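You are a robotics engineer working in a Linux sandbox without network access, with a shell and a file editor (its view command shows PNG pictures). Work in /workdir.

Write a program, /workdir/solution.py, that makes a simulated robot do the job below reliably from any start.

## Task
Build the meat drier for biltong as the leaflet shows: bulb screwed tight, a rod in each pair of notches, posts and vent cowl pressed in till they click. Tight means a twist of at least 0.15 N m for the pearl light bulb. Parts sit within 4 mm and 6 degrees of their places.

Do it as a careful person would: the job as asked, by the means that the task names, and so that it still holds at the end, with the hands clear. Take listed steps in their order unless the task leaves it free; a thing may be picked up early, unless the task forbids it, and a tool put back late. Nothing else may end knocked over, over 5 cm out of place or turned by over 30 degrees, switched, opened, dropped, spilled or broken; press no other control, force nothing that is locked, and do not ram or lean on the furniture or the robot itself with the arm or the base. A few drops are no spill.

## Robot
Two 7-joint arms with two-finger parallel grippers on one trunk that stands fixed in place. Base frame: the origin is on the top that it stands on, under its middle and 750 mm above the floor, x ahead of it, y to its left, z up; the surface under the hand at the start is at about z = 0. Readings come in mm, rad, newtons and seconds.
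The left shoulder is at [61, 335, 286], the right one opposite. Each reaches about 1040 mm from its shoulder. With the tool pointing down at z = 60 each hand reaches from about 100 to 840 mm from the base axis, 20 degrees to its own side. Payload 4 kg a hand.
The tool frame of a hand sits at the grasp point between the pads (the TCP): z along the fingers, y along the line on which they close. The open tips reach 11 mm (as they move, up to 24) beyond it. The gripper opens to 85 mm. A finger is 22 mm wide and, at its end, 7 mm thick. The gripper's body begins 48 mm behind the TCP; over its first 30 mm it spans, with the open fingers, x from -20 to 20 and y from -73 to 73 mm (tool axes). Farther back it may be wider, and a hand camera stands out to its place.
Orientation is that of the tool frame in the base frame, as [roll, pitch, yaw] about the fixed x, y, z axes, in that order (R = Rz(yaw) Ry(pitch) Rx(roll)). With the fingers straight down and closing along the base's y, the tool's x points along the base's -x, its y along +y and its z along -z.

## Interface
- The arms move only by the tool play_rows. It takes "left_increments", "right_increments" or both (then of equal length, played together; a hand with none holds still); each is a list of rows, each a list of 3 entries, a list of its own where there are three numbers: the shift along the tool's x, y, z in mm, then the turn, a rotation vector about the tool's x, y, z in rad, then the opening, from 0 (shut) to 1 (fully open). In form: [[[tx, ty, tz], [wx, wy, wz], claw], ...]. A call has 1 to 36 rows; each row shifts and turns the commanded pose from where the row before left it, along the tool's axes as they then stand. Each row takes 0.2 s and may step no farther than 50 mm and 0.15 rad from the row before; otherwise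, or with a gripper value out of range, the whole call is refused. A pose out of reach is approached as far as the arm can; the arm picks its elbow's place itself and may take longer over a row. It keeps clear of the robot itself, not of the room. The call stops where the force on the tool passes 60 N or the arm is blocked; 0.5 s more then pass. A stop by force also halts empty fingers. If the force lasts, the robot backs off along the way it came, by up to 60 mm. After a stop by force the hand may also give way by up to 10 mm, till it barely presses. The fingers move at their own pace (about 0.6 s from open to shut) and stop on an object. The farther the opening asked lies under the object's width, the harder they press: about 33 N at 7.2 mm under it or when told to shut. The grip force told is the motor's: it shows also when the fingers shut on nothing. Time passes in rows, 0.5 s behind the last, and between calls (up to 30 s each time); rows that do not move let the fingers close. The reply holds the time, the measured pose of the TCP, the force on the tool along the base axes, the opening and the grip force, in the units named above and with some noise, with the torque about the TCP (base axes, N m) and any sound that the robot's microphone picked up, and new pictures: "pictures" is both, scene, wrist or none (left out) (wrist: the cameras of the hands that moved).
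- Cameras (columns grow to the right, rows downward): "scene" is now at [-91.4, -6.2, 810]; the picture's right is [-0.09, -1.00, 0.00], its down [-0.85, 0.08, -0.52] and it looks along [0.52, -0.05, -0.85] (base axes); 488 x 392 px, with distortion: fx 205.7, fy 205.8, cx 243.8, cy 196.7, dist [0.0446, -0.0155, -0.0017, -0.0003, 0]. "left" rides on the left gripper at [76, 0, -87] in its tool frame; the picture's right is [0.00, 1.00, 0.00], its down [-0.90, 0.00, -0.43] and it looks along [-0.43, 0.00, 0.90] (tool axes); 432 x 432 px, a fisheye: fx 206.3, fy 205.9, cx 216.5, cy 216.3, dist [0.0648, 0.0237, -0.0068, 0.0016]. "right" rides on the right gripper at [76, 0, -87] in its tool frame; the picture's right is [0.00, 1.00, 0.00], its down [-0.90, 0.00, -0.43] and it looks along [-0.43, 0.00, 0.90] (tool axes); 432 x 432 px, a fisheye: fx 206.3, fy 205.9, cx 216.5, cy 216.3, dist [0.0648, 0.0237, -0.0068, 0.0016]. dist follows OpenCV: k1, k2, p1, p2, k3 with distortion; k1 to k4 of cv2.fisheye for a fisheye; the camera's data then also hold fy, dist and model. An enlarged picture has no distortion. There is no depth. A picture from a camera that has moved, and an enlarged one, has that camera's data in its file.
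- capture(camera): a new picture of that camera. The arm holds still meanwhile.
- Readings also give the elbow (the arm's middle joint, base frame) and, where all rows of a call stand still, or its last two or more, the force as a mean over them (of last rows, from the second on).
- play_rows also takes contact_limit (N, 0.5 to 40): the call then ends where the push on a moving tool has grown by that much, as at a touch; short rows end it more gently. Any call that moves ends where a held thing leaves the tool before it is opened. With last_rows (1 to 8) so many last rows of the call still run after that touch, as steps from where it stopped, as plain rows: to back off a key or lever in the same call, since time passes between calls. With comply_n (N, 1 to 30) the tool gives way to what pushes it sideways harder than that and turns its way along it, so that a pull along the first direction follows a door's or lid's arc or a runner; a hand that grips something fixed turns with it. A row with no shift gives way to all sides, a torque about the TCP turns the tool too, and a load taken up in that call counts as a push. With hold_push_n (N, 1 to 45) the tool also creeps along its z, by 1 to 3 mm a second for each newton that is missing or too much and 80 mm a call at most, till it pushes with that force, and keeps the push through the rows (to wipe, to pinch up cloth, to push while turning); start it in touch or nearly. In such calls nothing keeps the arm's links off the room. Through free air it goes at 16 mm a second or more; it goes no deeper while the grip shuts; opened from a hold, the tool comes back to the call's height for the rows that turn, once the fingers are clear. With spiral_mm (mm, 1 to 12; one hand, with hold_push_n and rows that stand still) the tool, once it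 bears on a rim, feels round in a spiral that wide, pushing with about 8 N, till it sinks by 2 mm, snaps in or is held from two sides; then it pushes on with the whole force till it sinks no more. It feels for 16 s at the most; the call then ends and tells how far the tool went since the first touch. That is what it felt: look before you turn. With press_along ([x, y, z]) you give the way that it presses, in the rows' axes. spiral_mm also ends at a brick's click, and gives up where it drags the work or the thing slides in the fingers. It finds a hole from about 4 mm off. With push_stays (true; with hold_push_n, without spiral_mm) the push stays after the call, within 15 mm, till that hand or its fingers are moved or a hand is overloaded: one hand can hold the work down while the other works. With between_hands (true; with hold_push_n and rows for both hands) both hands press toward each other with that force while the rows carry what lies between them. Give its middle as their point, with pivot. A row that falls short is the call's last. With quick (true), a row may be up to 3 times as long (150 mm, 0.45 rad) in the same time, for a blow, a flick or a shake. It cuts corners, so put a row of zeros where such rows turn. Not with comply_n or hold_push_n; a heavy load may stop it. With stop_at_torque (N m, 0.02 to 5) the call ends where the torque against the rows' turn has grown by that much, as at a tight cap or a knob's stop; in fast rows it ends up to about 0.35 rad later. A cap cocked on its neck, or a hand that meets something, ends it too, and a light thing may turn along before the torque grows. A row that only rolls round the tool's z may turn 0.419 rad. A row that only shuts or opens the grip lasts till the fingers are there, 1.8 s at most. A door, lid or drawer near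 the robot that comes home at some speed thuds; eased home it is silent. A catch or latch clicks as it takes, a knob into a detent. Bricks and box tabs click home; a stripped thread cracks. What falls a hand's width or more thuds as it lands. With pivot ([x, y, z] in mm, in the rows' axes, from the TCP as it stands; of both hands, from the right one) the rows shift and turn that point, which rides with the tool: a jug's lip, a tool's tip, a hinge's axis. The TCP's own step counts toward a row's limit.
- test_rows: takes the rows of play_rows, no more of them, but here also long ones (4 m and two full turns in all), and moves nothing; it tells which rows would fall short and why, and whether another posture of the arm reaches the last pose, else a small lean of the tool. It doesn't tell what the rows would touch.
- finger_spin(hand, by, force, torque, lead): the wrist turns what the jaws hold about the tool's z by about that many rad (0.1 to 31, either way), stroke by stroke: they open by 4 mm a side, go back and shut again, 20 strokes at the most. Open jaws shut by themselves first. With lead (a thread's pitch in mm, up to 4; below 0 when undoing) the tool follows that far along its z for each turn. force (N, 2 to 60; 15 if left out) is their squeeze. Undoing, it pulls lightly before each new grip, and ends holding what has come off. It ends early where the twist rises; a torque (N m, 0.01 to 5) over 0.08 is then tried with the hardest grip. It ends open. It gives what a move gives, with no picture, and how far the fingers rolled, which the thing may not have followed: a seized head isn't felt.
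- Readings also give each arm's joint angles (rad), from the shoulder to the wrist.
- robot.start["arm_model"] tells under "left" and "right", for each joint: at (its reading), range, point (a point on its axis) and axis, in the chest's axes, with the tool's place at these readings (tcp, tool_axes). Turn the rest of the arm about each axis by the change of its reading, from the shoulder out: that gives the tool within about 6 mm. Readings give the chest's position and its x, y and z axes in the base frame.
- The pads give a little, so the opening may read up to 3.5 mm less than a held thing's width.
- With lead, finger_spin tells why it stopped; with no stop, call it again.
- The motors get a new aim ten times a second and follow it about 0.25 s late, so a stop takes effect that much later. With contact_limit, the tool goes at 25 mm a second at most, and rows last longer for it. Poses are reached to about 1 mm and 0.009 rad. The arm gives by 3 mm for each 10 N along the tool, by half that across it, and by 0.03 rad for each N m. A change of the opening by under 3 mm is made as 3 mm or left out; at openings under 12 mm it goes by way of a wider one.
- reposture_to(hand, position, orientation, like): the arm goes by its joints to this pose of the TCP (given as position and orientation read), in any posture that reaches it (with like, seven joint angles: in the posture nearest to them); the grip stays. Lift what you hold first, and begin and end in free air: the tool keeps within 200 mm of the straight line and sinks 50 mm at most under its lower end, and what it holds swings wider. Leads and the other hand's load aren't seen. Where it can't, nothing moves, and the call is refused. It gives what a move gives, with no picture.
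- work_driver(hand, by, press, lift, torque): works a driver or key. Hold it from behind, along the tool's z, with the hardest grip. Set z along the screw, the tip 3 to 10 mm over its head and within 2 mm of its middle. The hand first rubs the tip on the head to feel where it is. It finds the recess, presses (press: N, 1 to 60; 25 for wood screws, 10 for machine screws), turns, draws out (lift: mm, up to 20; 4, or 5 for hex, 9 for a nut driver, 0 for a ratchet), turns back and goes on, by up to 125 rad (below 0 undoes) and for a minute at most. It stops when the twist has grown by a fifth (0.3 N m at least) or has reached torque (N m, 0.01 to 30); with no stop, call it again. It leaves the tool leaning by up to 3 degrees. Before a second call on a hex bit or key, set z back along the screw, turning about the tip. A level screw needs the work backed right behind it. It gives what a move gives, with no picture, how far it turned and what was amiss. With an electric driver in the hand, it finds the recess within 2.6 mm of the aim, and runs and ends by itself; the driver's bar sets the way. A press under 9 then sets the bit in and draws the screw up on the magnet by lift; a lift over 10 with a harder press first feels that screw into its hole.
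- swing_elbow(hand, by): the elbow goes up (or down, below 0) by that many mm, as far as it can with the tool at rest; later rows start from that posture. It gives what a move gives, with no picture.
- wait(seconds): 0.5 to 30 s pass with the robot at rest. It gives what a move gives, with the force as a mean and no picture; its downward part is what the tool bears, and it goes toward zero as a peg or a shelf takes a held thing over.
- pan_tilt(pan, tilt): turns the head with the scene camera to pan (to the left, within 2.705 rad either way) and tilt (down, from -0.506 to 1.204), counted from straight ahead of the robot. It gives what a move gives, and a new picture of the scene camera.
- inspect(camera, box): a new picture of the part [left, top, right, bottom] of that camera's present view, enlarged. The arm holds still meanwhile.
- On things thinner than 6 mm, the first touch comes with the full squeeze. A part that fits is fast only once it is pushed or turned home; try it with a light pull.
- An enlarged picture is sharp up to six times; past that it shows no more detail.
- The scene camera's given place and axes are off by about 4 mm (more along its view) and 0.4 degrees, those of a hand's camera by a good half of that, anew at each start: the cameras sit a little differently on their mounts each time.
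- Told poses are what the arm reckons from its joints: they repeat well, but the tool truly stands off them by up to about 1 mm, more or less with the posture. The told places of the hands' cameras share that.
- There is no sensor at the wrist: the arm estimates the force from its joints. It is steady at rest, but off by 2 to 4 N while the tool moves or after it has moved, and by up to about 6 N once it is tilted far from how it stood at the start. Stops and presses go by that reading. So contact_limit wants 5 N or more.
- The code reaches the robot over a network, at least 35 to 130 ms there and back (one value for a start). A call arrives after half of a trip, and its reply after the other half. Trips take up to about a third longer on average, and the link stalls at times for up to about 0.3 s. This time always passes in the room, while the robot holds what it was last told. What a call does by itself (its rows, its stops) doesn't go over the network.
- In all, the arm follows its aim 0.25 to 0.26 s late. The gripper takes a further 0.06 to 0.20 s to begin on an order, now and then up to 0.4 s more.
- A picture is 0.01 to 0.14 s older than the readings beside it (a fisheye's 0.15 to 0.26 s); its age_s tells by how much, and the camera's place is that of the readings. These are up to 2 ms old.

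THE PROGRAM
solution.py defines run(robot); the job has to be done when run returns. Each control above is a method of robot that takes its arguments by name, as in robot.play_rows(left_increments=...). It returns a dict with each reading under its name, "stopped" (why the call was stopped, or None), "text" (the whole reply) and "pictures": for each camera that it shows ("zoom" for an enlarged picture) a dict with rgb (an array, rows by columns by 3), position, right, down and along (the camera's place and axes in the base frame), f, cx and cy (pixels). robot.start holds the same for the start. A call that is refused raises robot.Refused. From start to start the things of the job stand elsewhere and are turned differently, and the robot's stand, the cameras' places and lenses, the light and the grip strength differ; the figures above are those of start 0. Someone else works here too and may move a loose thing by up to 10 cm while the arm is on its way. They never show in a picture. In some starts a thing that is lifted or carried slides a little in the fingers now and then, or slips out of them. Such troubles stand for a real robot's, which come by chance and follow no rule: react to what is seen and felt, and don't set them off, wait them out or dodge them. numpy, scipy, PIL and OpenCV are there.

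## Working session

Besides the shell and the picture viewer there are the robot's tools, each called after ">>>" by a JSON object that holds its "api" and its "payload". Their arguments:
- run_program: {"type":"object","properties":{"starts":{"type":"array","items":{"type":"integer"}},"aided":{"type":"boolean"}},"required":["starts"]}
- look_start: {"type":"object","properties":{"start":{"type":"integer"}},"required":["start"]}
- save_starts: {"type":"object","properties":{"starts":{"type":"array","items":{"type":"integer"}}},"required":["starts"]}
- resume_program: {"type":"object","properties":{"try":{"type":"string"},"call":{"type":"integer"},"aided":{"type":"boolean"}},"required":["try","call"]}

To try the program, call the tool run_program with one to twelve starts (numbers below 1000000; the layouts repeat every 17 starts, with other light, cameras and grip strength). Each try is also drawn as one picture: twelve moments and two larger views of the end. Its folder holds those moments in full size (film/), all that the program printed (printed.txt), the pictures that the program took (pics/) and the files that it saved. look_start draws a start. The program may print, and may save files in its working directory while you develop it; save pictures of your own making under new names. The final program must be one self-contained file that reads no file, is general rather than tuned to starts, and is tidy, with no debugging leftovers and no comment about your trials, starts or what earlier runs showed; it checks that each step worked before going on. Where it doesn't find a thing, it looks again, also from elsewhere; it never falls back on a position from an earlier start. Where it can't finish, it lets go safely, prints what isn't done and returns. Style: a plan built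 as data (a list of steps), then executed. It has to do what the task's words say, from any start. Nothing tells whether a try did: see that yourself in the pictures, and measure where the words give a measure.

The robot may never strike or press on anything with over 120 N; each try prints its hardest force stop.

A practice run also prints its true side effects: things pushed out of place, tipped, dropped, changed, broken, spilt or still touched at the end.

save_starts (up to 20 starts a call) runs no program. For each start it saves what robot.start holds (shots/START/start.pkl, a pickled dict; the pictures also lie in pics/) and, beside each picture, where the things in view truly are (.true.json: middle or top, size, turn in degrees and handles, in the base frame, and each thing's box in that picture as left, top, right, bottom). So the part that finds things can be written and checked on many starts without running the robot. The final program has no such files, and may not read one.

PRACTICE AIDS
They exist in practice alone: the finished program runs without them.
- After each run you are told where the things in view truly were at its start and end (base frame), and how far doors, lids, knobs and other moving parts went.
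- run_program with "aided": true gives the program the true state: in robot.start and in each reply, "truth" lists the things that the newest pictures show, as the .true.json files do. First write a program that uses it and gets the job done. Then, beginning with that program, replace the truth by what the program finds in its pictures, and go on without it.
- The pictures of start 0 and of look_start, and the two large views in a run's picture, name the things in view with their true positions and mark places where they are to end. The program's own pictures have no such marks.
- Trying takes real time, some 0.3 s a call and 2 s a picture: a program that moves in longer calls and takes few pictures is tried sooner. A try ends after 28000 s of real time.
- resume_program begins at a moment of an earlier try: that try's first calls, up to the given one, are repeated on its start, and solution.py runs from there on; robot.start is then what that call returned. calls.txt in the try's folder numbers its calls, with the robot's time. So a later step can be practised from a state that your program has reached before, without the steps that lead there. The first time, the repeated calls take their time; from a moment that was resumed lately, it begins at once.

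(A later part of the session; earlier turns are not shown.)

```bash
cd /workdir && cat src/g_builder.py
```

```text
# ---------------------------------------------------------------- handling the parts

@dataclass
class Step:
    """One part to build in. Poses are in the base's frame."""
    words: str
    kind: Kind
    seat: np.ndarray            # where the part ends
    entry: float                # how far above its seat it is lined up
    inside: float               # the height above its seat below which it can only be on its way in
    guide: Shape                # what it is lined up by
    fasten: str = None          # the Builder's method that makes it fast
    outside: np.ndarray = None  # for a panel, the side of the frame on which it is raised


# How far to one side a part is tried, one time after another, where it does not go in.
DITHER = 1.3 * np.array([0 * X, 0 * X, X, -X, Y, -Y])


class Builder(Seeker):
    """Picks the parts up and builds them in."""

    def way_in(self, kind, hold):
        """How far back from a grasp the finger tips are clear of the part."""
        body = apply(inverse(hold), kind.body)
        return finger_tip(kind.gap) + 12 - body[abs(body[:, 0]) < 25, 2].min()

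    def grasp_costs(self, part, pose, holds, relief, lift=0):
        """What it costs to hold a part at a pose, for each of some grasps and each turn that leaves it the same."""
        kind = part.kind
        costs, yaws = np.full((2, len(holds), len(kind.alike)), np.inf)
        for row, hold in enumerate(holds):
            back = shift(0, 0, -self.way_in(kind, hold))
            by_the_tips = back[2, 3] > -20
            for column, same in enumerate(kind.alike):
                tool = pose @ same @ hold
                cost = 0
                for hand, opening in ((tool, kind.gap), (tool, kind.width), (tool @ back, kind.gap),
                                      (moved(tool, Z * lift), kind.width)):
                    cost = cost if cost == np.inf else max(cost, self.room(relief, hand, opening))
                if cost < np.inf:
                    yaws[row, column], lean = self.arm.split(tool)
                    costs[row, column] = cost + lean @ lean / 1600 + 4 * abs(tool[2, 1]) + 3 * by_the_tips
        rank = np.sqrt(np.arange(len(holds)) / len(holds))
        return costs + rank[:, None], np.where(costs < np.inf, yaws, 0)

    def choose(self, taking, setting):
        """The cheapest grasp with the turns at which the part is taken and set, given the costs of both."""
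        (first, first_yaws), (last, last_yaws) = taking, setting
        now = self.arm.split(self.arm.aim)[0]
        total = ((first + abs(first_yaws - now) / 900)[:, :, None] + last[:, None]
                 + abs(first_yaws[:, :, None] - last_yaws[:, None]) / 200)
        return total.min(), *np.unravel_index(total.argmin(), total.shape)

    def pick(self, part, hold):
        """Looks at a part once more from close by, grasps it and checks the grip by its width."""
        kind = part.kind
        back = shift(0, 0, -self.way_in(kind, hold))
        self.travel(part.pose @ hold @ back)
        self.move(opening=kind.gap, rest=2)
        tilt = 0 if kind is BULB_KIND and part.pose[2, 2] > .999 else min(3, 60 / kind.shape.radius)
        twist = 0 if kind.round and part.pose[2, 2] > .9 else tilt
        pose, match = self.fit(part, [self.take(self.in_view(part))], (2, 2, .3, tilt, tilt, twist))
        if match > kind.sure * .7:
            part.pose = pose
        elif not part.hidden:
            part.hidden = True
            raise Trouble(f'the {kind.name} does not show where it was')
        part.hidden, tool = False, part.pose @ hold
        self.place_tool(tool @ back, Z * -back[2, 3])
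        if self.move(self.arm.aim @ inverse(back), step=6, contact_limit=10):
            self.move(self.arm.aim @ back)
            raise Trouble(f'the fingers met something on their way to the {kind.name}')
        self.move(opening=max(kind.width - 8, 0), rest=1)
        if abs(self.arm.width - kind.width) > min(3.5, kind.width / 2):
            self.move(opening=kind.gap, rest=1)
            self.move(self.arm.aim @ back)
            raise Trouble(f'the fingers did not close on the {kind.name}')
        off = inverse(self.arm.pose) @ tool
        self.held, self.grip_width, self.source = part, self.arm.width, part.pose
        self.grip = moved(turn(Y * turn_of(off)[1]), off[:3, 3] * (1, 0, 1)) @ inverse(hold)
        self.first_grip, part.pose = self.grip, self.arm.pose @ self.grip

    def in_view(self, part, margin=8):
        """The corners of a box round a part."""
        return apply(part.pose, corners(part.kind.body.min(0) - margin, part.kind.body.max(0) + margin))

    def place_tool(self, goal, point):
        """Goes to a pose, and makes up for the arm's coarse steps so that a point in the tool frame is right."""
        if self.move(goal, step=20, rest=1, contact_limit=20):
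            raise Trouble('something is in the way')
        for _ in range(3):
            miss = apply(goal, point) - apply(self.arm.pose, point)
            if abs(miss[:2]).max() < .55:
                break
            self.move(moved(self.arm.aim, miss * (1, 1, 0)), rest=1)

    def between_pads(self, pose):
        """Whether the held part would touch both pads if it were at a pose."""
        x, y, z = apply(inverse(self.arm.pose) @ pose, self.held.kind.body).T
        y = y[(abs(x) < 12) & (z > -15) & (z < finger_tip(self.arm.width) - 3)]
        return len(y) > 0 and max(abs(y.max() - self.arm.width / 2), abs(y.min() + self.arm.width / 2)) < 2.5

    def pane_depth(self):
        """How far behind the TCP a held pane's edge is, by how wide its tint shows in front of the grey pads."""
        rays = apply(self.arm.pose, lattice(spread(29, 42, .25), np.arange(-6, 6, .04), [-33]))
        picture = self.take(rays)
        red, green, _ = picture.at(cv2.GaussianBlur(picture.rgb, (0, 0), 1), picture.project(rays)).T + 10
        tint = np.median(np.log(green / red).reshape(-1, 300), axis=0)
        band = np.flatnonzero(tint > np.percentile(tint, 35) + .035)
        return 84 - 54 * 3 / (np.ptp(band) * .04) if len(band) > 25 else np.inf

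    def likelier(self, pictures, fit, other):
        """Of two fits of the held part, the first, unless the other is clearly better and between the pads."""
        shape, (pose, match), (rival, better) = self.held.kind.shape, fit, other
        needed = max(1.15 * evidence(shape, pose, pictures) + 30, 20)
        clear = better > match + .12 or better > match - .08 and evidence(shape, rival, pictures) > needed
        return other if clear and self.between_pads(rival) else fit

    def swings(self, pictures, telling):
        """Fits of the held part from those ways of sliding and swinging between the pads that some pictures favour."""
        part, kind, pivot = self.held, self.held.kind, self.arm.pose @ shift(0, 0, 8)
        reach = min(abs(apply(self.first_grip, kind.body)[:, 0]).max(), 66)
        poses, scores = [], []
        for pitch in spread(-44, 44, 2):
            axes = pivot @ turn(Y * pitch)
            pose = axes @ shift(0, 0, -8) @ self.first_grip
            shifts = lattice(spread(-reach, reach, 3), [0], spread(-12, 57, 3)) @ axes[:3, :3].T
            rates = rate(kind.shape, pose, telling, 1.2, shifts=shifts, count=120)
            poses.append(moved(pose, shifts[rates.argmax()]))
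            scores.append(rates.max())
        peaks = ndimage.maximum_filter(scores, 3) == scores
        guesses = [poses[index] for index in np.argsort(scores)[::-1] if peaks[index]][:5]
        return [self.fit(part, pictures, (2, .4, 2, .2, 1, .2), guess, frame(part.middle, pivot[:3, :3]))
                for guess in guesses]

    def second_view(self):
        """A picture of the held part before another background: the hand moves a little, and comes back."""
        aim, tool = self.arm.aim, self.arm.pose
        self.move(moved(aim, 12 * Z + 7 * aim[:3, 0]), rest=1)
        picture, back = self.take(self.in_view(self.held, 25), 'scene'), tool @ inverse(self.arm.pose)
        picture.told, picture.arm_boxes = back @ picture.told, [(back @ pose, half) for pose, half in picture.arm_boxes]
        self.move(aim, rest=1)
        return picture

    def or_swung(self, fit, pictures, telling):
        """A fit of the held part, or a quite different one if the telling pictures and then a second view show it."""
        part, ways = self.held, self.arm.pose[:3, (0, 2)].T
        for lead in (100, 200):
            fits = self.swings(pictures, telling)
            own, *others = (evidence(part.kind.shape, pose, telling, ways) * self.between_pads(pose)
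                            for pose, _ in [fit] + fits)
            if max(others) < 1.15 * max(own, 0) + lead:
                return fit
            if lead == 100:
                view = self.second_view()
                pictures, telling = pictures + [view], telling + [view]
        return fits[np.argmax(others)]

    def look_at_grip(self, pictures=(), doubt=1):
        """How the held part now sits in the fingers, as the cameras show it."""
        part, tool, shape = self.held, self.arm.pose, self.held.kind.shape
        flat, first = part.kind in (END_KIND, PANE_KIND), part.pose
        side_view = self.take(self.in_view(part, 25), 'scene')
        pictures = [*pictures, self.take(self.in_view(part)), side_view]
        if part.kind is PANE_KIND:
            pictures.append(self.close_up(apply(part.pose, part.kind.body), 11))
            drop = -apply(self.grip, Z * PANEL_HEIGHT)[2] - self.pane_depth()
            if drop > 8 and angle(first[:3, 2], -tool[:3, 2]) < 6:
                first = moved(first, tool[:3, 2] * min(drop, 35))
        pivot, tilt, roll = tool @ shift(0, 0, 8), min(15, 30000 / shape.radius ** 2) * doubt, .2
        if part.kind is BULB_KIND:
            tilt, roll = (3, .5) if doubt == 1 and self.source[2, 2] > .999 else (tilt, 2)
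        near, wide = (.7 * doubt, .4, doubt, roll, tilt / 5, roll), (2, .4, 8, roll, min(tilt, 20), roll)
        unmoved = self.fit(part, pictures, near, first, pivot)
        fit = self.likelier(pictures, unmoved, self.fit(part, pictures, wide, moved(first, -Z * 8), pivot))
        level = moved(fit[0], tool[:3, 2] * ((part.pose - fit[0])[:3, 3] @ tool[:3, 2]))
        axis = level[:3, 2] if level[2, 2] > .9 else Z
        dropped = max((moved(level, -axis * by) for by in spread(0, 51, .75)),
                      key=lambda guess: evidence(shape, guess, pictures))
        fit = self.likelier(pictures, fit, self.fit(part, pictures, near, dropped, pivot))
        if flat or part.kind is POST_KIND:
            fit = self.or_swung(fit, pictures, [side_view] if flat else pictures)
        elif doubt > 2 or fit[1] < part.kind.sure:
            best = max([fit, *self.swings(pictures, pictures)], key=lambda f: f[1] * self.between_pads(f[0]))
            fit = best if best[1] > unmoved[1] + .09 else fit
        pose, match = fit
        return inverse(tool) @ (pose if match > part.kind.sure / 2 and self.between_pads(pose) else first)

    def take_up(self, grip):
        self.grip, self.held.pose = grip, self.arm.pose @ grip

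    def has_slid(self, doubt=1):
        """Looks at the held part; if it has slid in the fingers, takes up how it now sits."""
        grip, body = self.look_at_grip((), doubt), self.held.kind.body
        slid = np.linalg.norm(apply(grip, body) - apply(self.grip, body), axis=1).max() > 6
        if slid:
            self.take_up(grip)
        return slid

    def is_over(self, pose):
        return np.linalg.norm(offset(self.held.kind, self.held.pose, pose)[0][:2]) < 8

    def height_over(self, pose):
        return offset(self.held.kind, self.held.pose, pose)[0][2]

    def wants_new_grip(self):
        """Whether the held part has slid down over where it came from, back into it or almost out of the grip."""
        overlap = self.way_in(self.held.kind, inverse(self.grip)) - 12
        return (self.is_over(self.source) and self.grip[2, 3] > self.first_grip[2, 3] + 10
                and (self.height_over(self.source) < 4 or overlap < 25))

    def carry(self, goal):
        """Takes the held part to a pose, low and slowly, and looks at it on the way.

        After a touch it backs off, and goes on higher unless the part is seen to hang lower."""
        part, relief, clearance = self.held, self.relief(), 13
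        for _ in range(8):
            load = apply(self.grip, part.kind.body[::3])
            cloud = np.vstack([hand_points(round(part.kind.width)), load])
            legs = route(self.arm, relief, self.board.pose, cloud, goal @ inverse(self.grip), clearance, True)
            way = stretches(self.arm, relief, load, legs)
            while way:
                if self.move(*way.pop(0), rest=1, contact_limit=10):
                    self.move(moved(self.arm.behind, Z * 8), step=10, rest=1, contact_limit=15)
                    clearance += 0 if self.has_slid(3) else 14
                    break
                if way and self.has_slid():
                    break
            else:
                return
            if self.wants_new_grip():
                raise Trouble(f'the {part.kind.name} has slid in the fingers')
        raise Trouble(f'the {part.kind.name} does not get through')

    def bring(self, step, seat):
        """Takes the held part to above its seat. A panel goes up outside the frame, leaning towards it."""
        part, above = self.held, moved(seat, Z * step.entry)
        if self.is_over(seat):
            self.move(moved(self.arm.aim, Z * (above[2, 3] - part.pose[2, 3])), step=15)
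        elif step.outside is None:
            self.carry(above)
        else:
            outside = self.base.pose[:3, :3] @ step.outside
            self.carry(moved(seat, 35 * outside + 10 * Z))
            self.has_slid()
            leaning = frame(seat[:3, 3] + 35 * outside, (turn(np.cross(outside, Z) * 5) @ seat)[:3, :3])
            for height in (10, step.entry + 5):
                self.move(moved(leaning, Z * height) @ inverse(self.grip), step=25, rest=1)
            if self.has_slid():
                self.move(moved(leaning, Z * height) @ inverse(self.grip), step=25)
            self.move(above @ inverse(self.grip), step=25, rest=1)

    def locate_base(self, guide, pictures, guess=None):
        """Refines the base's pose by a shape in its frame, and with it those of the parts that are built in."""
        old, shifts = self.base.pose, lattice(spread(-8, 8, 1), spread(-8, 8, 1), [0])
        guess = old if guess is None else guess
        guess = moved(guess, Z * (BASE_LEVEL - guess[2, 3]))
        self.shade(pictures, self.base)
        scores = rate(guide, guess, pictures, .7, shifts=shifts, count=200) - .008 * np.linalg.norm(shifts, axis=1)
        guess = moved(guess, shifts[scores.argmax()])
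        pose, match = self.fit(self.base, pictures, (1, 1, .5, 0, 0, .8), guess, shape=guide)
        if match > .3:
            self.base.pose = pose
            for thing in self.things:
                if thing.seat is not None:
                    thing.pose = pose @ inverse(old) @ thing.pose
        return match > .3

    def base_has_moved(self):
        """Looks round the base's place with the scene camera, and takes up where it is if it has been moved."""
        old = self.base.pose
        pictures = [self.take(apply(old, oblong(*np.add(BASE_HALF, 110), 0)), 'scene')]
        self.shade(pictures, self.base)
        places = apply(old, lattice(spread(-110, 110, 4), spread(-110, 110, 4), [0]))
        attitudes = [upright((0, 0, 0), heading(old) + yaw) for yaw in spread(-48, 48, 4)]
        there = self.fit(self.base, pictures, (2, 2, 0, 0, 0, 1))[1]
        for guess in scan(BASE, pictures, places, attitudes, 2, 30):
            pose, match = self.fit(self.base, pictures, (3, 3, 0, 0, 0, 2), guess)
            if match > max(there + .15, BASE_KIND.sure):
                return self.locate_base(BASE, pictures, pose)
        return False

    def line_up(self, step, same, attempt):
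        """Holds the part right above its seat, as the cameras show both."""
        part = self.held
        heights = apply(step.seat @ same, part.kind.body)[:, 2]
        lowest = part.kind.body[heights < heights.min() + 6]
        pictures = [self.close_up(apply(part.pose, lowest), 16)]
        if step.guide:
            pictures.append(self.take(apply(self.base.pose, step.guide.marks[:, 0])))
            if not self.locate_base(step.guide, pictures) and step.guide is BASE and self.base_has_moved():
                raise Trouble('the base has been moved')
        self.take_up(self.look_at_grip(pictures, min(1 + attempt, 3)))
        above = self.base.pose @ moved(step.seat @ same, Z * step.entry + DITHER[attempt])
        self.place_tool(above @ inverse(self.grip), apply(self.grip, lowest.mean(0)))

    def height(self, step):
        """How far the held part is above its seat."""
        return self.height_over(self.base.pose @ step.seat)

    def insert(self, step, same):
        """Lowers the held part into its seat until it touches, and lines it up anew where it touches too soon."""
        for attempt in range(len(DITHER)):
            self.line_up(step, same, attempt)
            self.arm.said = ''
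            for end, pace, limit in ((step.entry - 25, 3, 7), (15, 8, 15), (-12, 3, 9)):
                way = self.height(step) - max(end, -12)
                if way > 0 and self.move(moved(self.arm.aim, -Z * way), step=pace, contact_limit=limit):
                    break
            if self.height(step) < step.inside or step.fasten == 'press' and self.clicked:
                if not step.fasten and self.height(step) > 2:
                    self.move(rest=4, hold_push_n=10, press_along=(-self.arm.pose[2, :3]).tolist())
                return
            self.move(moved(self.arm.aim, Z * (step.entry - self.height(step))), step=10, rest=1)
        raise Trouble(f'the {step.kind.name} does not go in')

    @property
    def clicked(self):
        return 'snap' in self.arm.said or 'click' in self.arm.said

    def press(self):
        """Presses the held part home; returns whether it has clicked."""
        self.move(rest=9, hold_push_n=25)
        return self.clicked

    def push_home(self, part):
        """Presses on a part's top with the shut fingers; returns whether it has clicked."""
        top = apply(part.pose, Z * part.kind.body[:, 2].max())
        relief, now = self.relief(part), self.arm.split(self.arm.aim)[0]
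        above = min((hand_pose(top + Z * (finger_tip(0) + 12), now + yaw) for yaw in [0] + both_ways(45, 180)),
                    key=lambda pose: self.room(relief, moved(pose, -Z * 20), 0))
        self.move(opening=0, rest=1)
        self.travel(above)
        if self.move(moved(above, -Z * 20), step=3, contact_limit=7):
            self.move(rest=9, hold_push_n=35)
        self.move(above, step=15)
        return self.clicked

    def screw(self):
        """Winds the wrist back with open fingers, so that it has room, and turns the part till it is tight."""
        part, self.held, place = self.held, None, self.arm.aim[:3, 3]
        self.move(opening=part.kind.gap, rest=1)
        self.move(hand_pose(place, self.arm.bearing(place) - 100), rest=2)
        for _ in range(3):
            self.arm.call('finger_spin', by=20, force=15, torque=.25, lead=3.6)
            if self.arm.reply['stopped'] or 'torque asked for' in self.arm.reply['text']:
                break
        self.held, part.pose = part, self.arm.pose @ self.grip
        return 'torque asked for' in self.arm.reply['text']

    def release(self):
        """Lets go of the held part and draws the fingers clear of it."""
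        part, self.held = self.held, None
        self.move(opening=part.kind.gap, rest=1)
        self.move(self.arm.aim @ shift(0, 0, -self.way_in(part.kind, inverse(self.grip))), step=20)

    def lower(self, most):
        """Lowers the held part until it touches."""
        self.move(moved(self.arm.aim, -Z * most), step=4, contact_limit=7)

    def set_down(self, goal):
        """Puts the held part down at a pose, and lines it up anew where it touches too soon."""
        if not self.is_over(goal):
            self.carry(moved(goal, Z * 30))
            self.take_up(self.look_at_grip())
        goal = nearest_alike(self.held.kind, goal, self.held.pose)
        for side in DITHER:
            height = self.height_over(goal)
            self.place_tool(moved(goal, Z * height + side) @ inverse(self.grip), self.grip[:3, 3])
            self.lower(height + 15)
            if self.height_over(goal) < 7:
                return self.release()
            self.move(moved(self.arm.aim, Z * 6), rest=1)
            self.take_up(self.look_at_grip((), 2))
        raise Trouble(f'the {self.held.kind.name} does not come to rest')

    def way_aside(self, thing, onward=None):
        """The cheapest way to a roomy spot on the board, and on from there: its cost, the grasp, and both poses."""
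        kind, relief, ways = thing.kind, self.relief(thing), [(np.inf, None, None, None)]
        taking = self.grasp_costs(thing, thing.pose, kind.grasps, relief, 25)
        lying = shift(*-thing.middle[:2], -apply(thing.pose, kind.body)[:, 2].min()) @ thing.pose
        spots = relief.clearings(self.board.pose, thing.middle) if taking[0].min() < np.inf else []
        for spot, attitude in itertools.product(spots, turns(6)):
            goal = shift(*spot) @ attitude @ lying
            if relief.gap(apply(goal, kind.body), 9) > -2:
                there = self.grasp_costs(thing, goal, kind.grasps, relief, 25)
                cost, index, first, last = self.choose(taking, there)
                cost += np.linalg.norm(spot - thing.middle) / 200 + (self.choose(there, onward)[0] if onward else 0)
                ways.append((cost, kind.grasps[index], thing.pose @ kind.alike[first], goal @ kind.alike[last]))
        return min(ways, key=lambda way: way[0])

    def put_aside(self, thing, hold, start, goal):
        thing.pose = start
        self.pick(thing, hold)
        self.set_down(goal)

    def nudge(self, part):
        """Pushes a part a little way towards free room with the shut fingers."""
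        relief, body = self.relief(part), apply(part.pose, part.kind.body)
        foot, top = body[:, 2].min(), body[:, 2].max()
        crest = body[body[:, 2] > top - 2].mean(0)
        ways = circle(1, 0, 16)
        for way in ways[np.argsort(-relief.spaces(crest + 35 * ways, foot))[:5]]:
            rear = min((body - crest)[abs((body - crest) @ np.cross(Z, way)) < 12] @ way) - 14
            for depth, lean, yaw in itertools.product((.7, .35), (0, 20, 40), range(0, 360, 90)):
                tip = crest + rear * way - Z * depth * (top - foot)
                start = hand_pose(tip, np.degrees(np.arctan2(way[1], way[0])) + yaw, np.cross(Z, way) * lean)
                start, back = start @ shift(0, 0, -finger_tip(0)), shift(0, 0, -60)
                end = moved(start, 45 * way)
                if max(self.room(relief, pose, 0) for pose in (start @ back, start, end, end @ back)) < np.inf:
                    self.move(opening=0, rest=1)
                    self.travel(start @ back)
                    self.move(start, end, step=4, contact_limit=7)
                    return self.move(self.arm.aim @ back, step=15)
        raise Trouble(f'the hand has no room at the {part.kind.name}')

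    def make_room(self, part, setting):
        """Moves a part that can't be taken to its seat from where it lies, or else a loose part next to it."""
        loose = [t for t in self.things if t.seat is None and t.kind in FREE_STANDING - {part.kind}
                 and np.linalg.norm(apply(t.pose, t.kind.body) - part.middle, axis=1).min() < 120]

        def gain(*without):
            taking = self.grasp_costs(part, part.pose, part.kind.grasps, self.relief(part, *without), 25)
            return min(self.choose(taking, setting)[0], taking[0].min() + 15)

        costs = {part: self.way_aside(part, setting)[0]}
        for thing in loose:
            after = min(gain(thing), gain(*loose) + 10)
            costs[thing] = after + self.way_aside(thing)[0] if after < gain() else np.inf
        thing = min(costs, key=costs.get)
        if costs[thing] == np.inf:
            return self.nudge(part)
        if thing is not part and not self.confirm(thing):
            return self.seek(thing)
        cost, *way = self.way_aside(thing, setting if thing is part else None)
        if cost < np.inf:
            self.put_aside(thing, *way)

    def handle(self, step, part, resting):
        """Takes a part from where it is to its seat and makes it fast if the grasp allows; returns whether it is."""
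        kind, seat, relief = part.kind, self.base.pose @ step.seat, self.relief(part)
        holds = kind.grasps[:1] if resting else kind.grasps
        setting = self.grasp_costs(part, seat, holds, relief, step.entry)
        cost, index, first, last = self.choose(self.grasp_costs(part, part.pose, holds, relief, 25), setting)
        if cost == np.inf:
            return self.make_room(part, setting)
        part.pose = part.pose @ kind.alike[first]
        self.pick(part, holds[index])
        if not resting:
            self.bring(step, seat @ kind.alike[last])
            self.insert(step, kind.alike[last])
        fast = step.fasten and angle(self.arm.pose[:3, 2], -Z) < 4 and getattr(self, step.fasten)()
        self.take_up(inverse(self.arm.pose) @ moved(part.pose, Z * max(-self.height(step), 0)))
        self.release()
        return fast

    def standing(self, step, part):
        """How far above its end place a part stands in its seat, by the last pictures; infinite if it isn't in it."""
        miss, tilt = offset(part.kind, part.pose, self.base.pose @ step.seat)
        if np.linalg.norm(miss) > 40 or tilt > 20:
            return np.inf
        free = quality(part.kind.shape, part.pose, self.pictures)
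        if step.guide:
            self.locate_base(step.guide, self.pictures)
        seat = nearest_alike(part.kind, self.base.pose @ step.seat, part.pose)
        fits = [self.fit(part, self.pictures, (1.5, 1.5, 1, .4, .4, .4), moved(seat, Z * rise))
                for rise in (0, max(offset(part.kind, part.pose, seat)[0][2], 6))]
        pose, match = fits[int(fits[1][1] * .9 > fits[0][1])]
        miss, _ = offset(part.kind, pose, seat)
        if match < .8 * free or np.linalg.norm(miss[:2]) > 3:
            return np.inf
        part.pose = pose
        return miss[2]

    def build(self, step):
        """Does one step, over again where it goes wrong, until the part is seen in its seat."""
        part = next(thing for thing in self.things if thing.kind is step.kind and thing.seat is None)
        fast, self.arm.said = False, ''
        for attempt in range(9):
            try:
                if not self.confirm(part, attempt > 0):
                    self.base_has_moved()
                    self.seek(part)
                height = self.standing(step, part)
                if (fast or not step.fasten) and height < 3:
                    part.seat = step.seat
                    return
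                fast, resting = False, step.fasten and height < step.inside
                if resting and step.fasten == 'press':
                    fast = self.push_home(part)
                else:
                    fast = self.handle(step, part, resting)
            except Trouble as trouble:
                print(f'{step.words}: {trouble}')
                self.recover()
        raise Lost(f'the {part.kind.name} could not be built in')

    def landing(self):
        """Where to put the held part down: right below it if it can stand there, else where it came from."""
        part = self.held
        below = upright((*part.pose[:2, 3], BOARD_THICK), heading(part.pose))
        bare = abs(self.relief().height(apply(below, part.kind.body), 5) - BOARD_THICK).max() < 1
        return below if bare and part.kind in FREE_STANDING and part.pose[2, 2] > .98 else self.source

    def recover(self):
        """Puts what is held down in a safe place, or else where it is, and draws the hand back."""
        for _ in range(2):
            with suppress(Trouble):
                if self.held:
                    self.has_slid(2)
                    return self.set_down(self.landing())
        with suppress(Trouble):
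            if self.held:
                self.lower(self.hovering(self.held.kind, self.held.pose) + 15)
                return self.release()
        self.move(self.arm.aim @ shift(0, 0, -60), step=10, contact_limit=15)

    def clear_off(self):
        """Leaves the hand empty and well above everything."""
        if self.held:
            self.recover()
        self.move(moved(self.arm.aim, Z * max(400 - self.arm.aim[2, 3], 0)), step=20, contact_limit=15)
```

```bash
cd /workdir && sed -n 120,260p src/b_shapes.py; cat src/c_kinds.py src/h_plan.py
```

```text
@cache
def hand_points(width):
    boxes = hand_boxes(width) + [(shift(40, 0, -125), np.array([40, 20, 12]))]
    return np.vstack([apply(pose, block(-half, half, 7 if half[1] < 7 else 16)) for pose, half in boxes]
                     + [circle(48, z, 16) for z in range(-140, -340, -25)])


# The board's and the base's frames lie in the middle of their top faces, the bulb's in the middle of its
# globe, the rod's in its middle, and those of all other parts in the middle of their undersides.
BOARD_HALF, BOARD_THICK = (440, 170), 12
STANDS = [(x, -125) for x in (230, 286, 342, 398)]
END_RACKS, PANE_RACKS = [(225, 60), (280, 60)], [(340, 60), (400, 60)]
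CRADLES = [(0, y) for y in (-61, -103, -145)]
BULB_REST, RING = (-185, 125, 0), [(20.3, 14.5), (15, 14.5)]
BLOCKS = ([(x, y, 16, 16, 24) for x, y in STANDS] + [(x + a, y, 4, 9, 18) for x, y in CRADLES for a in (-73, 73)]
          + [(x + a, y + side * b, 3, 12, 15) for racks, b in ((END_RACKS, 35.5), (PANE_RACKS, 56))
             for x, y in racks for a in (-5, 5) for side in (-1, 1)])
BASE_HALF, BASE_THICK, BASE_LEVEL = (112, 82), 28, 40
HOLES = [(x, y) for x in (-90, 90) for y in (-60, 60)]
HOLE_DEPTH, POST_LENGTH, PANEL_HEIGHT, NOTCH_DEPTH = 18, 218, 198, 24
LID_LEVEL = 191.5
NOTCHES = (-32, 0, 32)
GLOBE = [(22.5 * np.sin(t), 22.5 * np.cos(t)) for t in np.radians(np.arange(0, 181, 12))]
GLASS = GLOBE[:11] + [(13.2, -24)]
CAP = [(13, -24), (13, -42), (7, -47.5)]
GUARD = [(28.3, 0), (28.3, 86), (27.2, 89.5), (0, 94)]
COWL_HEAD = [(27.5, 9), (28, 24), (25.8, 27.1), (19.5, 29.7), (10, 31.5), (0, 32)]
COWL_STEM = [(19, 0), (20.5, 9)]


def checker(z, x=0, y=0):
    """The pattern on a post's top."""
    return [mark(oblong(4, 4, z, x, y))] + [mark(oblong(2.55, 2.55, z, x + a, y + b))
                                            for a in (-6.55, 6.55) for b in (-6.55, 6.55)]


def plate_marks(low, high):
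    """The edges of the base or the lid."""
    top, bottom = oblong(*BASE_HALF, high), oblong(*BASE_HALF, low)
    return [mark(top)] + [mark(bottom[[k - 1, k]], side, False) for k, side in enumerate((X, Y, -X, -Y))]


def panel_marks(half, notches):
    top = [(half, PANEL_HEIGHT)]
    for x in notches[::-1]:
        side = [(8.5, PANEL_HEIGHT), (4.5, PANEL_HEIGHT - 7), (4.5, PANEL_HEIGHT - NOTCH_DEPTH)]
        top += [(x + a, z) for a, z in side] + [(x - a, z) for a, z in side[::-1]]
    top += [(-half, PANEL_HEIGHT)]
    marks = []
    for y in (-1.5, 1.5):
        marks.append(mark([(x, y, z) for x, z in top + [(-half, 8), (3 - half, 0), (half - 3, 0), (half, 8)]], Y * y))
        for x in (-half, half):
            marks.append(mark([(x, y, 8), (x, y, PANEL_HEIGHT)], X * x, closed=False))
    flats = [(a, b, za) for (a, za), (b, zb) in zip(top, top[1:]) if za == zb]
    return marks + [mark(oblong((a - b) / 2, 1.5, z, (a + b) / 2)) for a, b, z in flats]


BOARD = Shape(marks=[mark(oblong(*BOARD_HALF, 0))])
LEAFLET_CORNERS = np.array([(-210, -75, 4), (210, -75, 4), (210, 76, 265), (-210, 76, 265)])
LEAFLET = Shape(marks=[mark(LEAFLET_CORNERS, np.zeros(3))], colour='pale',
                spots=[(x, -75 + 151 * t, 4 + 261 * t) for x in (-205, -70, 70, 205) for t in (.02, .5, .98)])
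HOLDER_MARKS = [mark(circle(19.1, 28)), mark(circle(14.7, 28))]
HOLDER = Shape(marks=HOLDER_MARKS, colour='pale', spots=circle(16.7, 28, 8))
BASE = Shape(marks=plate_marks(-BASE_THICK, 0) + [mark(oblong(10.55, 10.55, 0, x, y)) for x, y in HOLES],
             colour='wood', spots=oblong(60, 55, 0))
BASE_AND_HOLDER = Shape(marks=[BASE.marks] + HOLDER_MARKS)
FRAME = Shape(marks=[m for x, y in HOLES for m in checker(POST_LENGTH - HOLE_DEPTH, x, y)])
BALL = Shape([lathe(GLOBE)], colour='pale', spots=np.vstack([circle(14, 0, 8), [(0, 0, 0)]]))
BULB = Shape([lathe(GLASS), lathe(CAP)], colour='pale', spots=circle(12, 0, 6))
GUARD_SHAPE = Shape([lathe(GUARD)], [mark(circle(27.2, 89.5))], 'grey', circle(14, 92, 6))
GROOVES = [mark([(x, 10, 30), (x, 10, 205)], Y, False) @ turn(Z * yaw)[:3, :3]
           for x in (-2, 2) for yaw in (0, 90, 180, 270)]
POST = Shape([corners((-10, -10, 0), (10, 10, POST_LENGTH - 5))], checker(POST_LENGTH) + GROOVES)
VENT_MARKS = [mark(oblong(35, 25, y, 0, 48)[:, (0, 2, 1)], Y * y) for y in (-1.5, 1.5)]
END_PANEL = Shape(marks=panel_marks(55, NOTCHES) + VENT_MARKS, colour='pale',
                  spots=[(x, 0, PANEL_HEIGHT - 3) for x in (-46, -15, 15, 46)])
PANE = Shape(marks=panel_marks(85, ()))
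ROD = Shape([lathe([(4, -102), (4, 102)])], [mark(circle(4, z, 12), np.zeros(3)) for z in (-102, 102) * 3],
            'brown', Z * spread(-98, 98, 28)[:, None])
COLLAR_MARKS = [mark(circle(27, 33)), mark(circle(21.5, 33))]
COLLAR = Shape(marks=COLLAR_MARKS, colour='wood', spots=circle(40, 20, 8))
LID = Shape(marks=COLLAR_MARKS + plate_marks(0, 16.6), colour='wood', spots=oblong(95, 65, 16.6))
TOP = Shape(marks=[LID.marks + np.array([[1], [1], [0]]) * Z * LID_LEVEL])
COWL = Shape([lathe(COWL_HEAD), lathe(COWL_STEM)], [mark(circle(28, 24))], 'red', circle(17, 24, 8))


# ---------------------------------------------------------------- matching shapes to pictures

def rate(shape, pose, pictures, blur, turns=None, shifts=np.zeros((1, 3)), count=100):
    """How well a shape matches the pictures, from about 0 to 1, after each of some small turns and shifts."""
    total, weight = 0, 25
    for picture in pictures:
        sample = shape.sample(picture, pose, count)
        if sample is None:
            continue
        points, normals, length = sample

        def pixels(local):
            world = apply(pose, local)
            return picture.project((world if turns is None else world @ turns.transpose(0, 2, 1)) + shifts[:, None])

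        match = picture.agreement(pixels(points), normals, blur * picture.scale(apply(pose, points.mean(0)))).mean(1)
        if shape.colour:
            spots = shape.spots[picture.shows(apply(pose, shape.spots))]
            if len(spots):
                match *= .3 + .7 * picture.likeness(shape.colour, pixels(spots)).mean(1)
        share = min(length, 100 + length / 4)
        total, weight = total + match * share, weight + share
    return total / weight + np.zeros(len(shifts))


def quality(shape, pose, pictures, blur=.5):
    return rate(shape, pose, pictures, blur, count=200)[0]


def evidence(shape, pose, pictures, ways=(Z,), blur=.5):
    """How much speaks for a shape being at a pose, by those of its edges that would show a shift along some ways."""
    total = 0
    for picture in pictures:
        sample = shape.sample(picture, pose, 300)
        if sample is not None:
            points, normals, length = apply(pose, sample[0]), *sample[1:]
            pixels, scale = picture.project(points), picture.scale(apply(pose, sample[0]).mean(0))
            shifts = [((picture.project(points + way) - pixels) * normals).sum(1) / scale for way in ways]
            match = picture.agreement(pixels, normals, blur * scale)
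            total += (np.minimum(np.square(shifts).sum(0) / .16, 1) * (match - .15)).mean() * length
    return total


def narrow(shape, pose, pictures, doubt, pivot=None, rounds=8, finest=.4):
    """The best pose near a guess, by a random search that narrows down.

    doubt holds the likely shifts and turns along the axes of pivot (by default level, at the shape's middle)."""
    pivot = frame(apply(pose, shape.middle)) if pivot is None else pivot
    random, doubt, strayed = np.random.default_rng(0), np.array(doubt, float), np.zeros(6)
    axes, root = pivot[:3, :3], np.diag(doubt)
    for _ in range(rounds):
        steps = random.standard_normal((300, 6)) @ root
        steps[0] = 0
        turns = Rotation.from_rotvec(np.radians(steps[:, 3:]) @ axes.T).as_matrix()
        shifts = pivot[:3, 3] + steps[:, :3] @ axes.T - turns @ pivot[:3, 3]
# ---------------------------------------------------------------- the things on the table

@dataclass(eq=False)
class Kind:
    """What is known of a kind of thing, in its own frame."""
    name: str
    shape: Shape
    body: np.ndarray            # points all over it
    sure: float                 # the quality of match from which it counts as seen
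    solid: tuple = None         # a box inside it that hides what is behind, as (pose, half sizes)
    token: Shape = None         # a bit of it that looks the same however it is turned on the table
    rests: list = field(default_factory=lambda: [np.eye(4)])    # its poses when it rests on a level top
    alike: list = field(default_factory=lambda: [np.eye(4)])    # the turns that leave it the same
    grasps: list = ()           # tool poses that hold it, the best first; that one also serves to press or screw it
    width: float = 0            # its width between the fingers
    gap: float = 0              # how far the fingers open round it

    @property
    def round(self):
        return len(self.alike) > 4


@dataclass(eq=False)
class Thing:
    kind: Kind
    pose: np.ndarray
    seat: np.ndarray = None     # its pose in the base's frame once it is built in
    misses: int = 0             # how often a close look has not shown it
    hidden: bool = False        # whether the hand's camera has missed it just before a grasp at this place

    @property
    def middle(self):
        return apply(self.pose, self.kind.shape.middle)


def grasp(centre, back, pitch=0., roll=0.):
    """The tool's pose with the pads round a centre that lies some way ahead of the TCP."""
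    return shift(*centre) @ turn(Z * roll) @ turn(Y * (180 + pitch)) @ shift(0, 0, -back)


def both_ways(step, most):
    return [side * value for value in np.arange(step, most + 1, step) for side in (1, -1)]


def turns(count):
    return [turn(Z * 360 * k / count) for k in range(count)]


def tipped(degrees, height):
    return shift(0, 0, height) @ turn(Y * degrees)


def slab(half_x, half_y, low, high, x=0, y=0):
    return block((x - half_x, y - half_y, low), (x + half_x, y + half_y, high), 3)


def box(half_x, half_y, low, high):
    return shift(0, 0, (low + high) / 2), np.array([half_x, half_y, (high - low) / 2])


def revolved(profile):
    """Points all over the surface that a profile sweeps."""
    points = lathe(profile, 2.5)
    return np.vstack([points, apply(turn(Z * 4.5), points)])


def panel_kind(name, shape, half, sure, solid):
    return Kind(name, shape, slab(half, 1.5, 0, PANEL_HEIGHT), sure, solid, alike=turns(2), width=3, gap=18,
                rests=[turn(X * lean) for lean in (0, 7, 14, 22)],
                grasps=[grasp((0, 0, PANEL_HEIGHT - depth), 0) for depth in (33, 20, 5)])


TALLEST = 275
BOARD_KIND = Kind('board', BOARD, np.vstack([slab(*BOARD_HALF, 0, 0), revolved(RING) + BULB_REST]
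                                            + [slab(a, b, top, top, x, y) for x, y, a, b, top in BLOCKS]), .3)
LEAFLET_KIND = Kind('leaflet', LEAFLET, np.vstack([lattice(spread(-210, 210, 3), [y], [z]) for y, z in zip(
    np.r_[spread(-75, 76, 2.5), spread(76, 120, 2.5)], np.r_[spread(4, 265, 261 / 61), [265] * 19])]), .55,
    (shift(0, 0, 134.5) @ turn(X * 60), np.array([210, 151, 1])))
BASE_KIND = Kind('base', BASE, np.vstack([slab(*BASE_HALF, 0, 0), revolved([(24, 0), (24, 10), (19, 28), (0, 28)])]),
                 .45, box(110, 80, -28, -1), HOLDER, [shift(0, 0, BASE_THICK)], turns(2))
BULB_KIND = Kind('bulb', BULB, revolved(GLASS + CAP), .5, token=BALL, alike=turns(24), width=45, gap=60,
                 rests=[tipped(80, 22.5), tipped(0, 47.5)],
                 grasps=[grasp((0, 0, 0), 2)] + [grasp((0, 0, 0), back, pitch) @ turn(Z * twist) for back in (7, 14)
                                                 for twist in (0, 25, -25) for pitch in both_ways(12, 120)])
GUARD_KIND = Kind('guard', GUARD_SHAPE, revolved(GUARD), .45, box(27, 27, 0, 91), alike=turns(24),
                  width=56.6, gap=76, rests=[tipped(0, 0), tipped(90, 28.3)],
                  grasps=[grasp((0, 0, 68), 0)] + [grasp((0, 0, 70), 4, pitch) for pitch in both_ways(15, 90)])
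POST_KIND = Kind('post', POST, slab(10, 10, 0, POST_LENGTH), .3, box(9, 9, 0, 212), alike=turns(4),
                 width=20, gap=40, rests=[tipped(0, 0), tipped(10, 2), tipped(20, 3), tipped(90, 10)],
                 grasps=[grasp((0, 0, POST_LENGTH - 42), 0)]
                 + [grasp((0, 0, POST_LENGTH - 45), 18, pitch) for pitch in (15, -15, 30, -30)]
                 + [grasp((0, 0, z), 24, -pitch) for z in (175, 145, 115) for pitch in (45, 52, 60, 70, 90)]
                 + [grasp((0, 0, z), 24, -90) for z in (85, 55, 30)])
END_KIND = panel_kind('end panel', END_PANEL, 55, .3, box(55, 1, 0, 174))
PANE_KIND = panel_kind('pane', PANE, 85, .35, None)
ROD_KIND = Kind('rod', ROD, revolved([(4, -102), (4, 102)])[::3], .35, width=8, gap=18, rests=[tipped(90, 4)],
                alike=[a @ b for a in turns(24) for b in (np.eye(4), turn(X * 180))],
                grasps=[grasp((0, 0, z), back, 90) for back in (13, 16, 18.5, 22) for z in [0] + both_ways(30, 90)])
LID_KIND = Kind('lid', LID, np.vstack([slab(*BASE_HALF, 0, 16.6), revolved([(27, 17), (27, 33), (0, 33)])]), .45,
                box(110, 80, 1, 15), COLLAR, alike=turns(2), width=54, gap=74,
                grasps=[grasp((0, 0, 25), 13.5, pitch, roll) for pitch in (0, 10, -10) for roll in range(0, 180, 30)])
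COWL_KIND = Kind('cowl', COWL, revolved(COWL_STEM + COWL_HEAD), .5, alike=turns(24), width=56, gap=76,
                 rests=[tipped(0, 0), tipped(25, 3)],
                 grasps=[grasp((0, 0, 15.5), 17)] + [grasp((0, 0, 15.5), 12, pitch) for pitch in both_ways(10, 60)])
FREE_STANDING = {GUARD_KIND, LID_KIND, COWL_KIND}

# What the board's stands, racks and cradles are made to hold, in the board's frame.
STOCK = ([(POST_KIND, shift(*place)) for place in STANDS]
         + [(END_KIND, upright((*place, 0), 90)) for place in END_RACKS]
         + [(PANE_KIND, upright((*place, 0), 90)) for place in PANE_RACKS]
         + [(ROD_KIND, shift(*place) @ tipped(90, 16)) for place in CRADLES])
STOCKED_BOARD = Shape(marks=[BOARD.marks] + [kind.shape.marks_at(pose) for kind, pose in STOCK])


def levelled(kind, pose):
    """The pose of a round thing that is tipped or a post that lies, rolled about its axis so that its y is level."""
    if len(kind.alike) < 4 or abs(pose[2, 2]) > (.995 if kind.round else .5):
        return pose
    y = unit(np.cross(Z, pose[:3, 2]))
    return frame(pose[:3, 3], np.column_stack([np.cross(y, pose[:3, 2]), y, pose[:3, 2]]))


def nearest_alike(kind, pose, other):
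    """The pose that is the same as pose for this kind and the least turned from other."""
    return max((pose @ same for same in kind.alike), key=lambda p: np.trace(p[:3, :3].T @ other[:3, :3]))


def offset(kind, pose, goal):
    """How far a thing's middle is off a goal, as a vector, and by how much its axis is tipped."""
    goal = nearest_alike(kind, goal, pose)
    return apply(pose, kind.shape.middle) - apply(goal, kind.shape.middle), angle(pose[:3, 2], goal[:3, 2])
# ---------------------------------------------------------------- the plan

PLAN = [
    Step('screw in the bulb', BULB_KIND, shift(0, 0, 55.5), 25, 14, BASE, 'screw'),
    Step('set the guard over the bulb', GUARD_KIND, shift(), 84, 8, BASE),
    *(Step(f'press in post {number}', POST_KIND, shift(x, y, -HOLE_DEPTH), HOLE_DEPTH + 6, 11, BASE, 'press')
      for number, (x, y) in enumerate(HOLES, 1)),
    *(Step(f'slide in end panel {number}', END_KIND, upright(90 * side, 90), 207, 15, FRAME, outside=side)
      for number, side in enumerate((X, -X), 1)),
    *(Step(f'slide in clear pane {number}', PANE_KIND, frame(60 * side), 207, 30, FRAME, outside=side)
      for number, side in enumerate((Y, -Y), 1)),
    *(Step(f'lay rod {number} in its notches', ROD_KIND, shift(0, y) @ tipped(90, PANEL_HEIGHT - NOTCH_DEPTH + 4),
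           30, 15, FRAME) for number, y in enumerate(NOTCHES, 1)),
    Step('set the lid on the posts', LID_KIND, shift(0, 0, LID_LEVEL), 15, 6, None),
    Step('press in the vent cowl', COWL_KIND, shift(0, 0, LID_LEVEL + 23), 16, 8, TOP, 'press'),
]


def run(robot):
    builder, steps = Builder(robot), list(PLAN)
    try:
        builder.get_ready()
        builder.find_all()
        while steps:
            builder.build(steps[0])
            print(f'Done: {steps.pop(0).words}')
    except Exception as problem:
        print(f'Stopped, because {problem}. Not done: {"; ".join(step.words for step in steps)}')
    with suppress(Trouble, robot.Refused):
        builder.clear_off()
```

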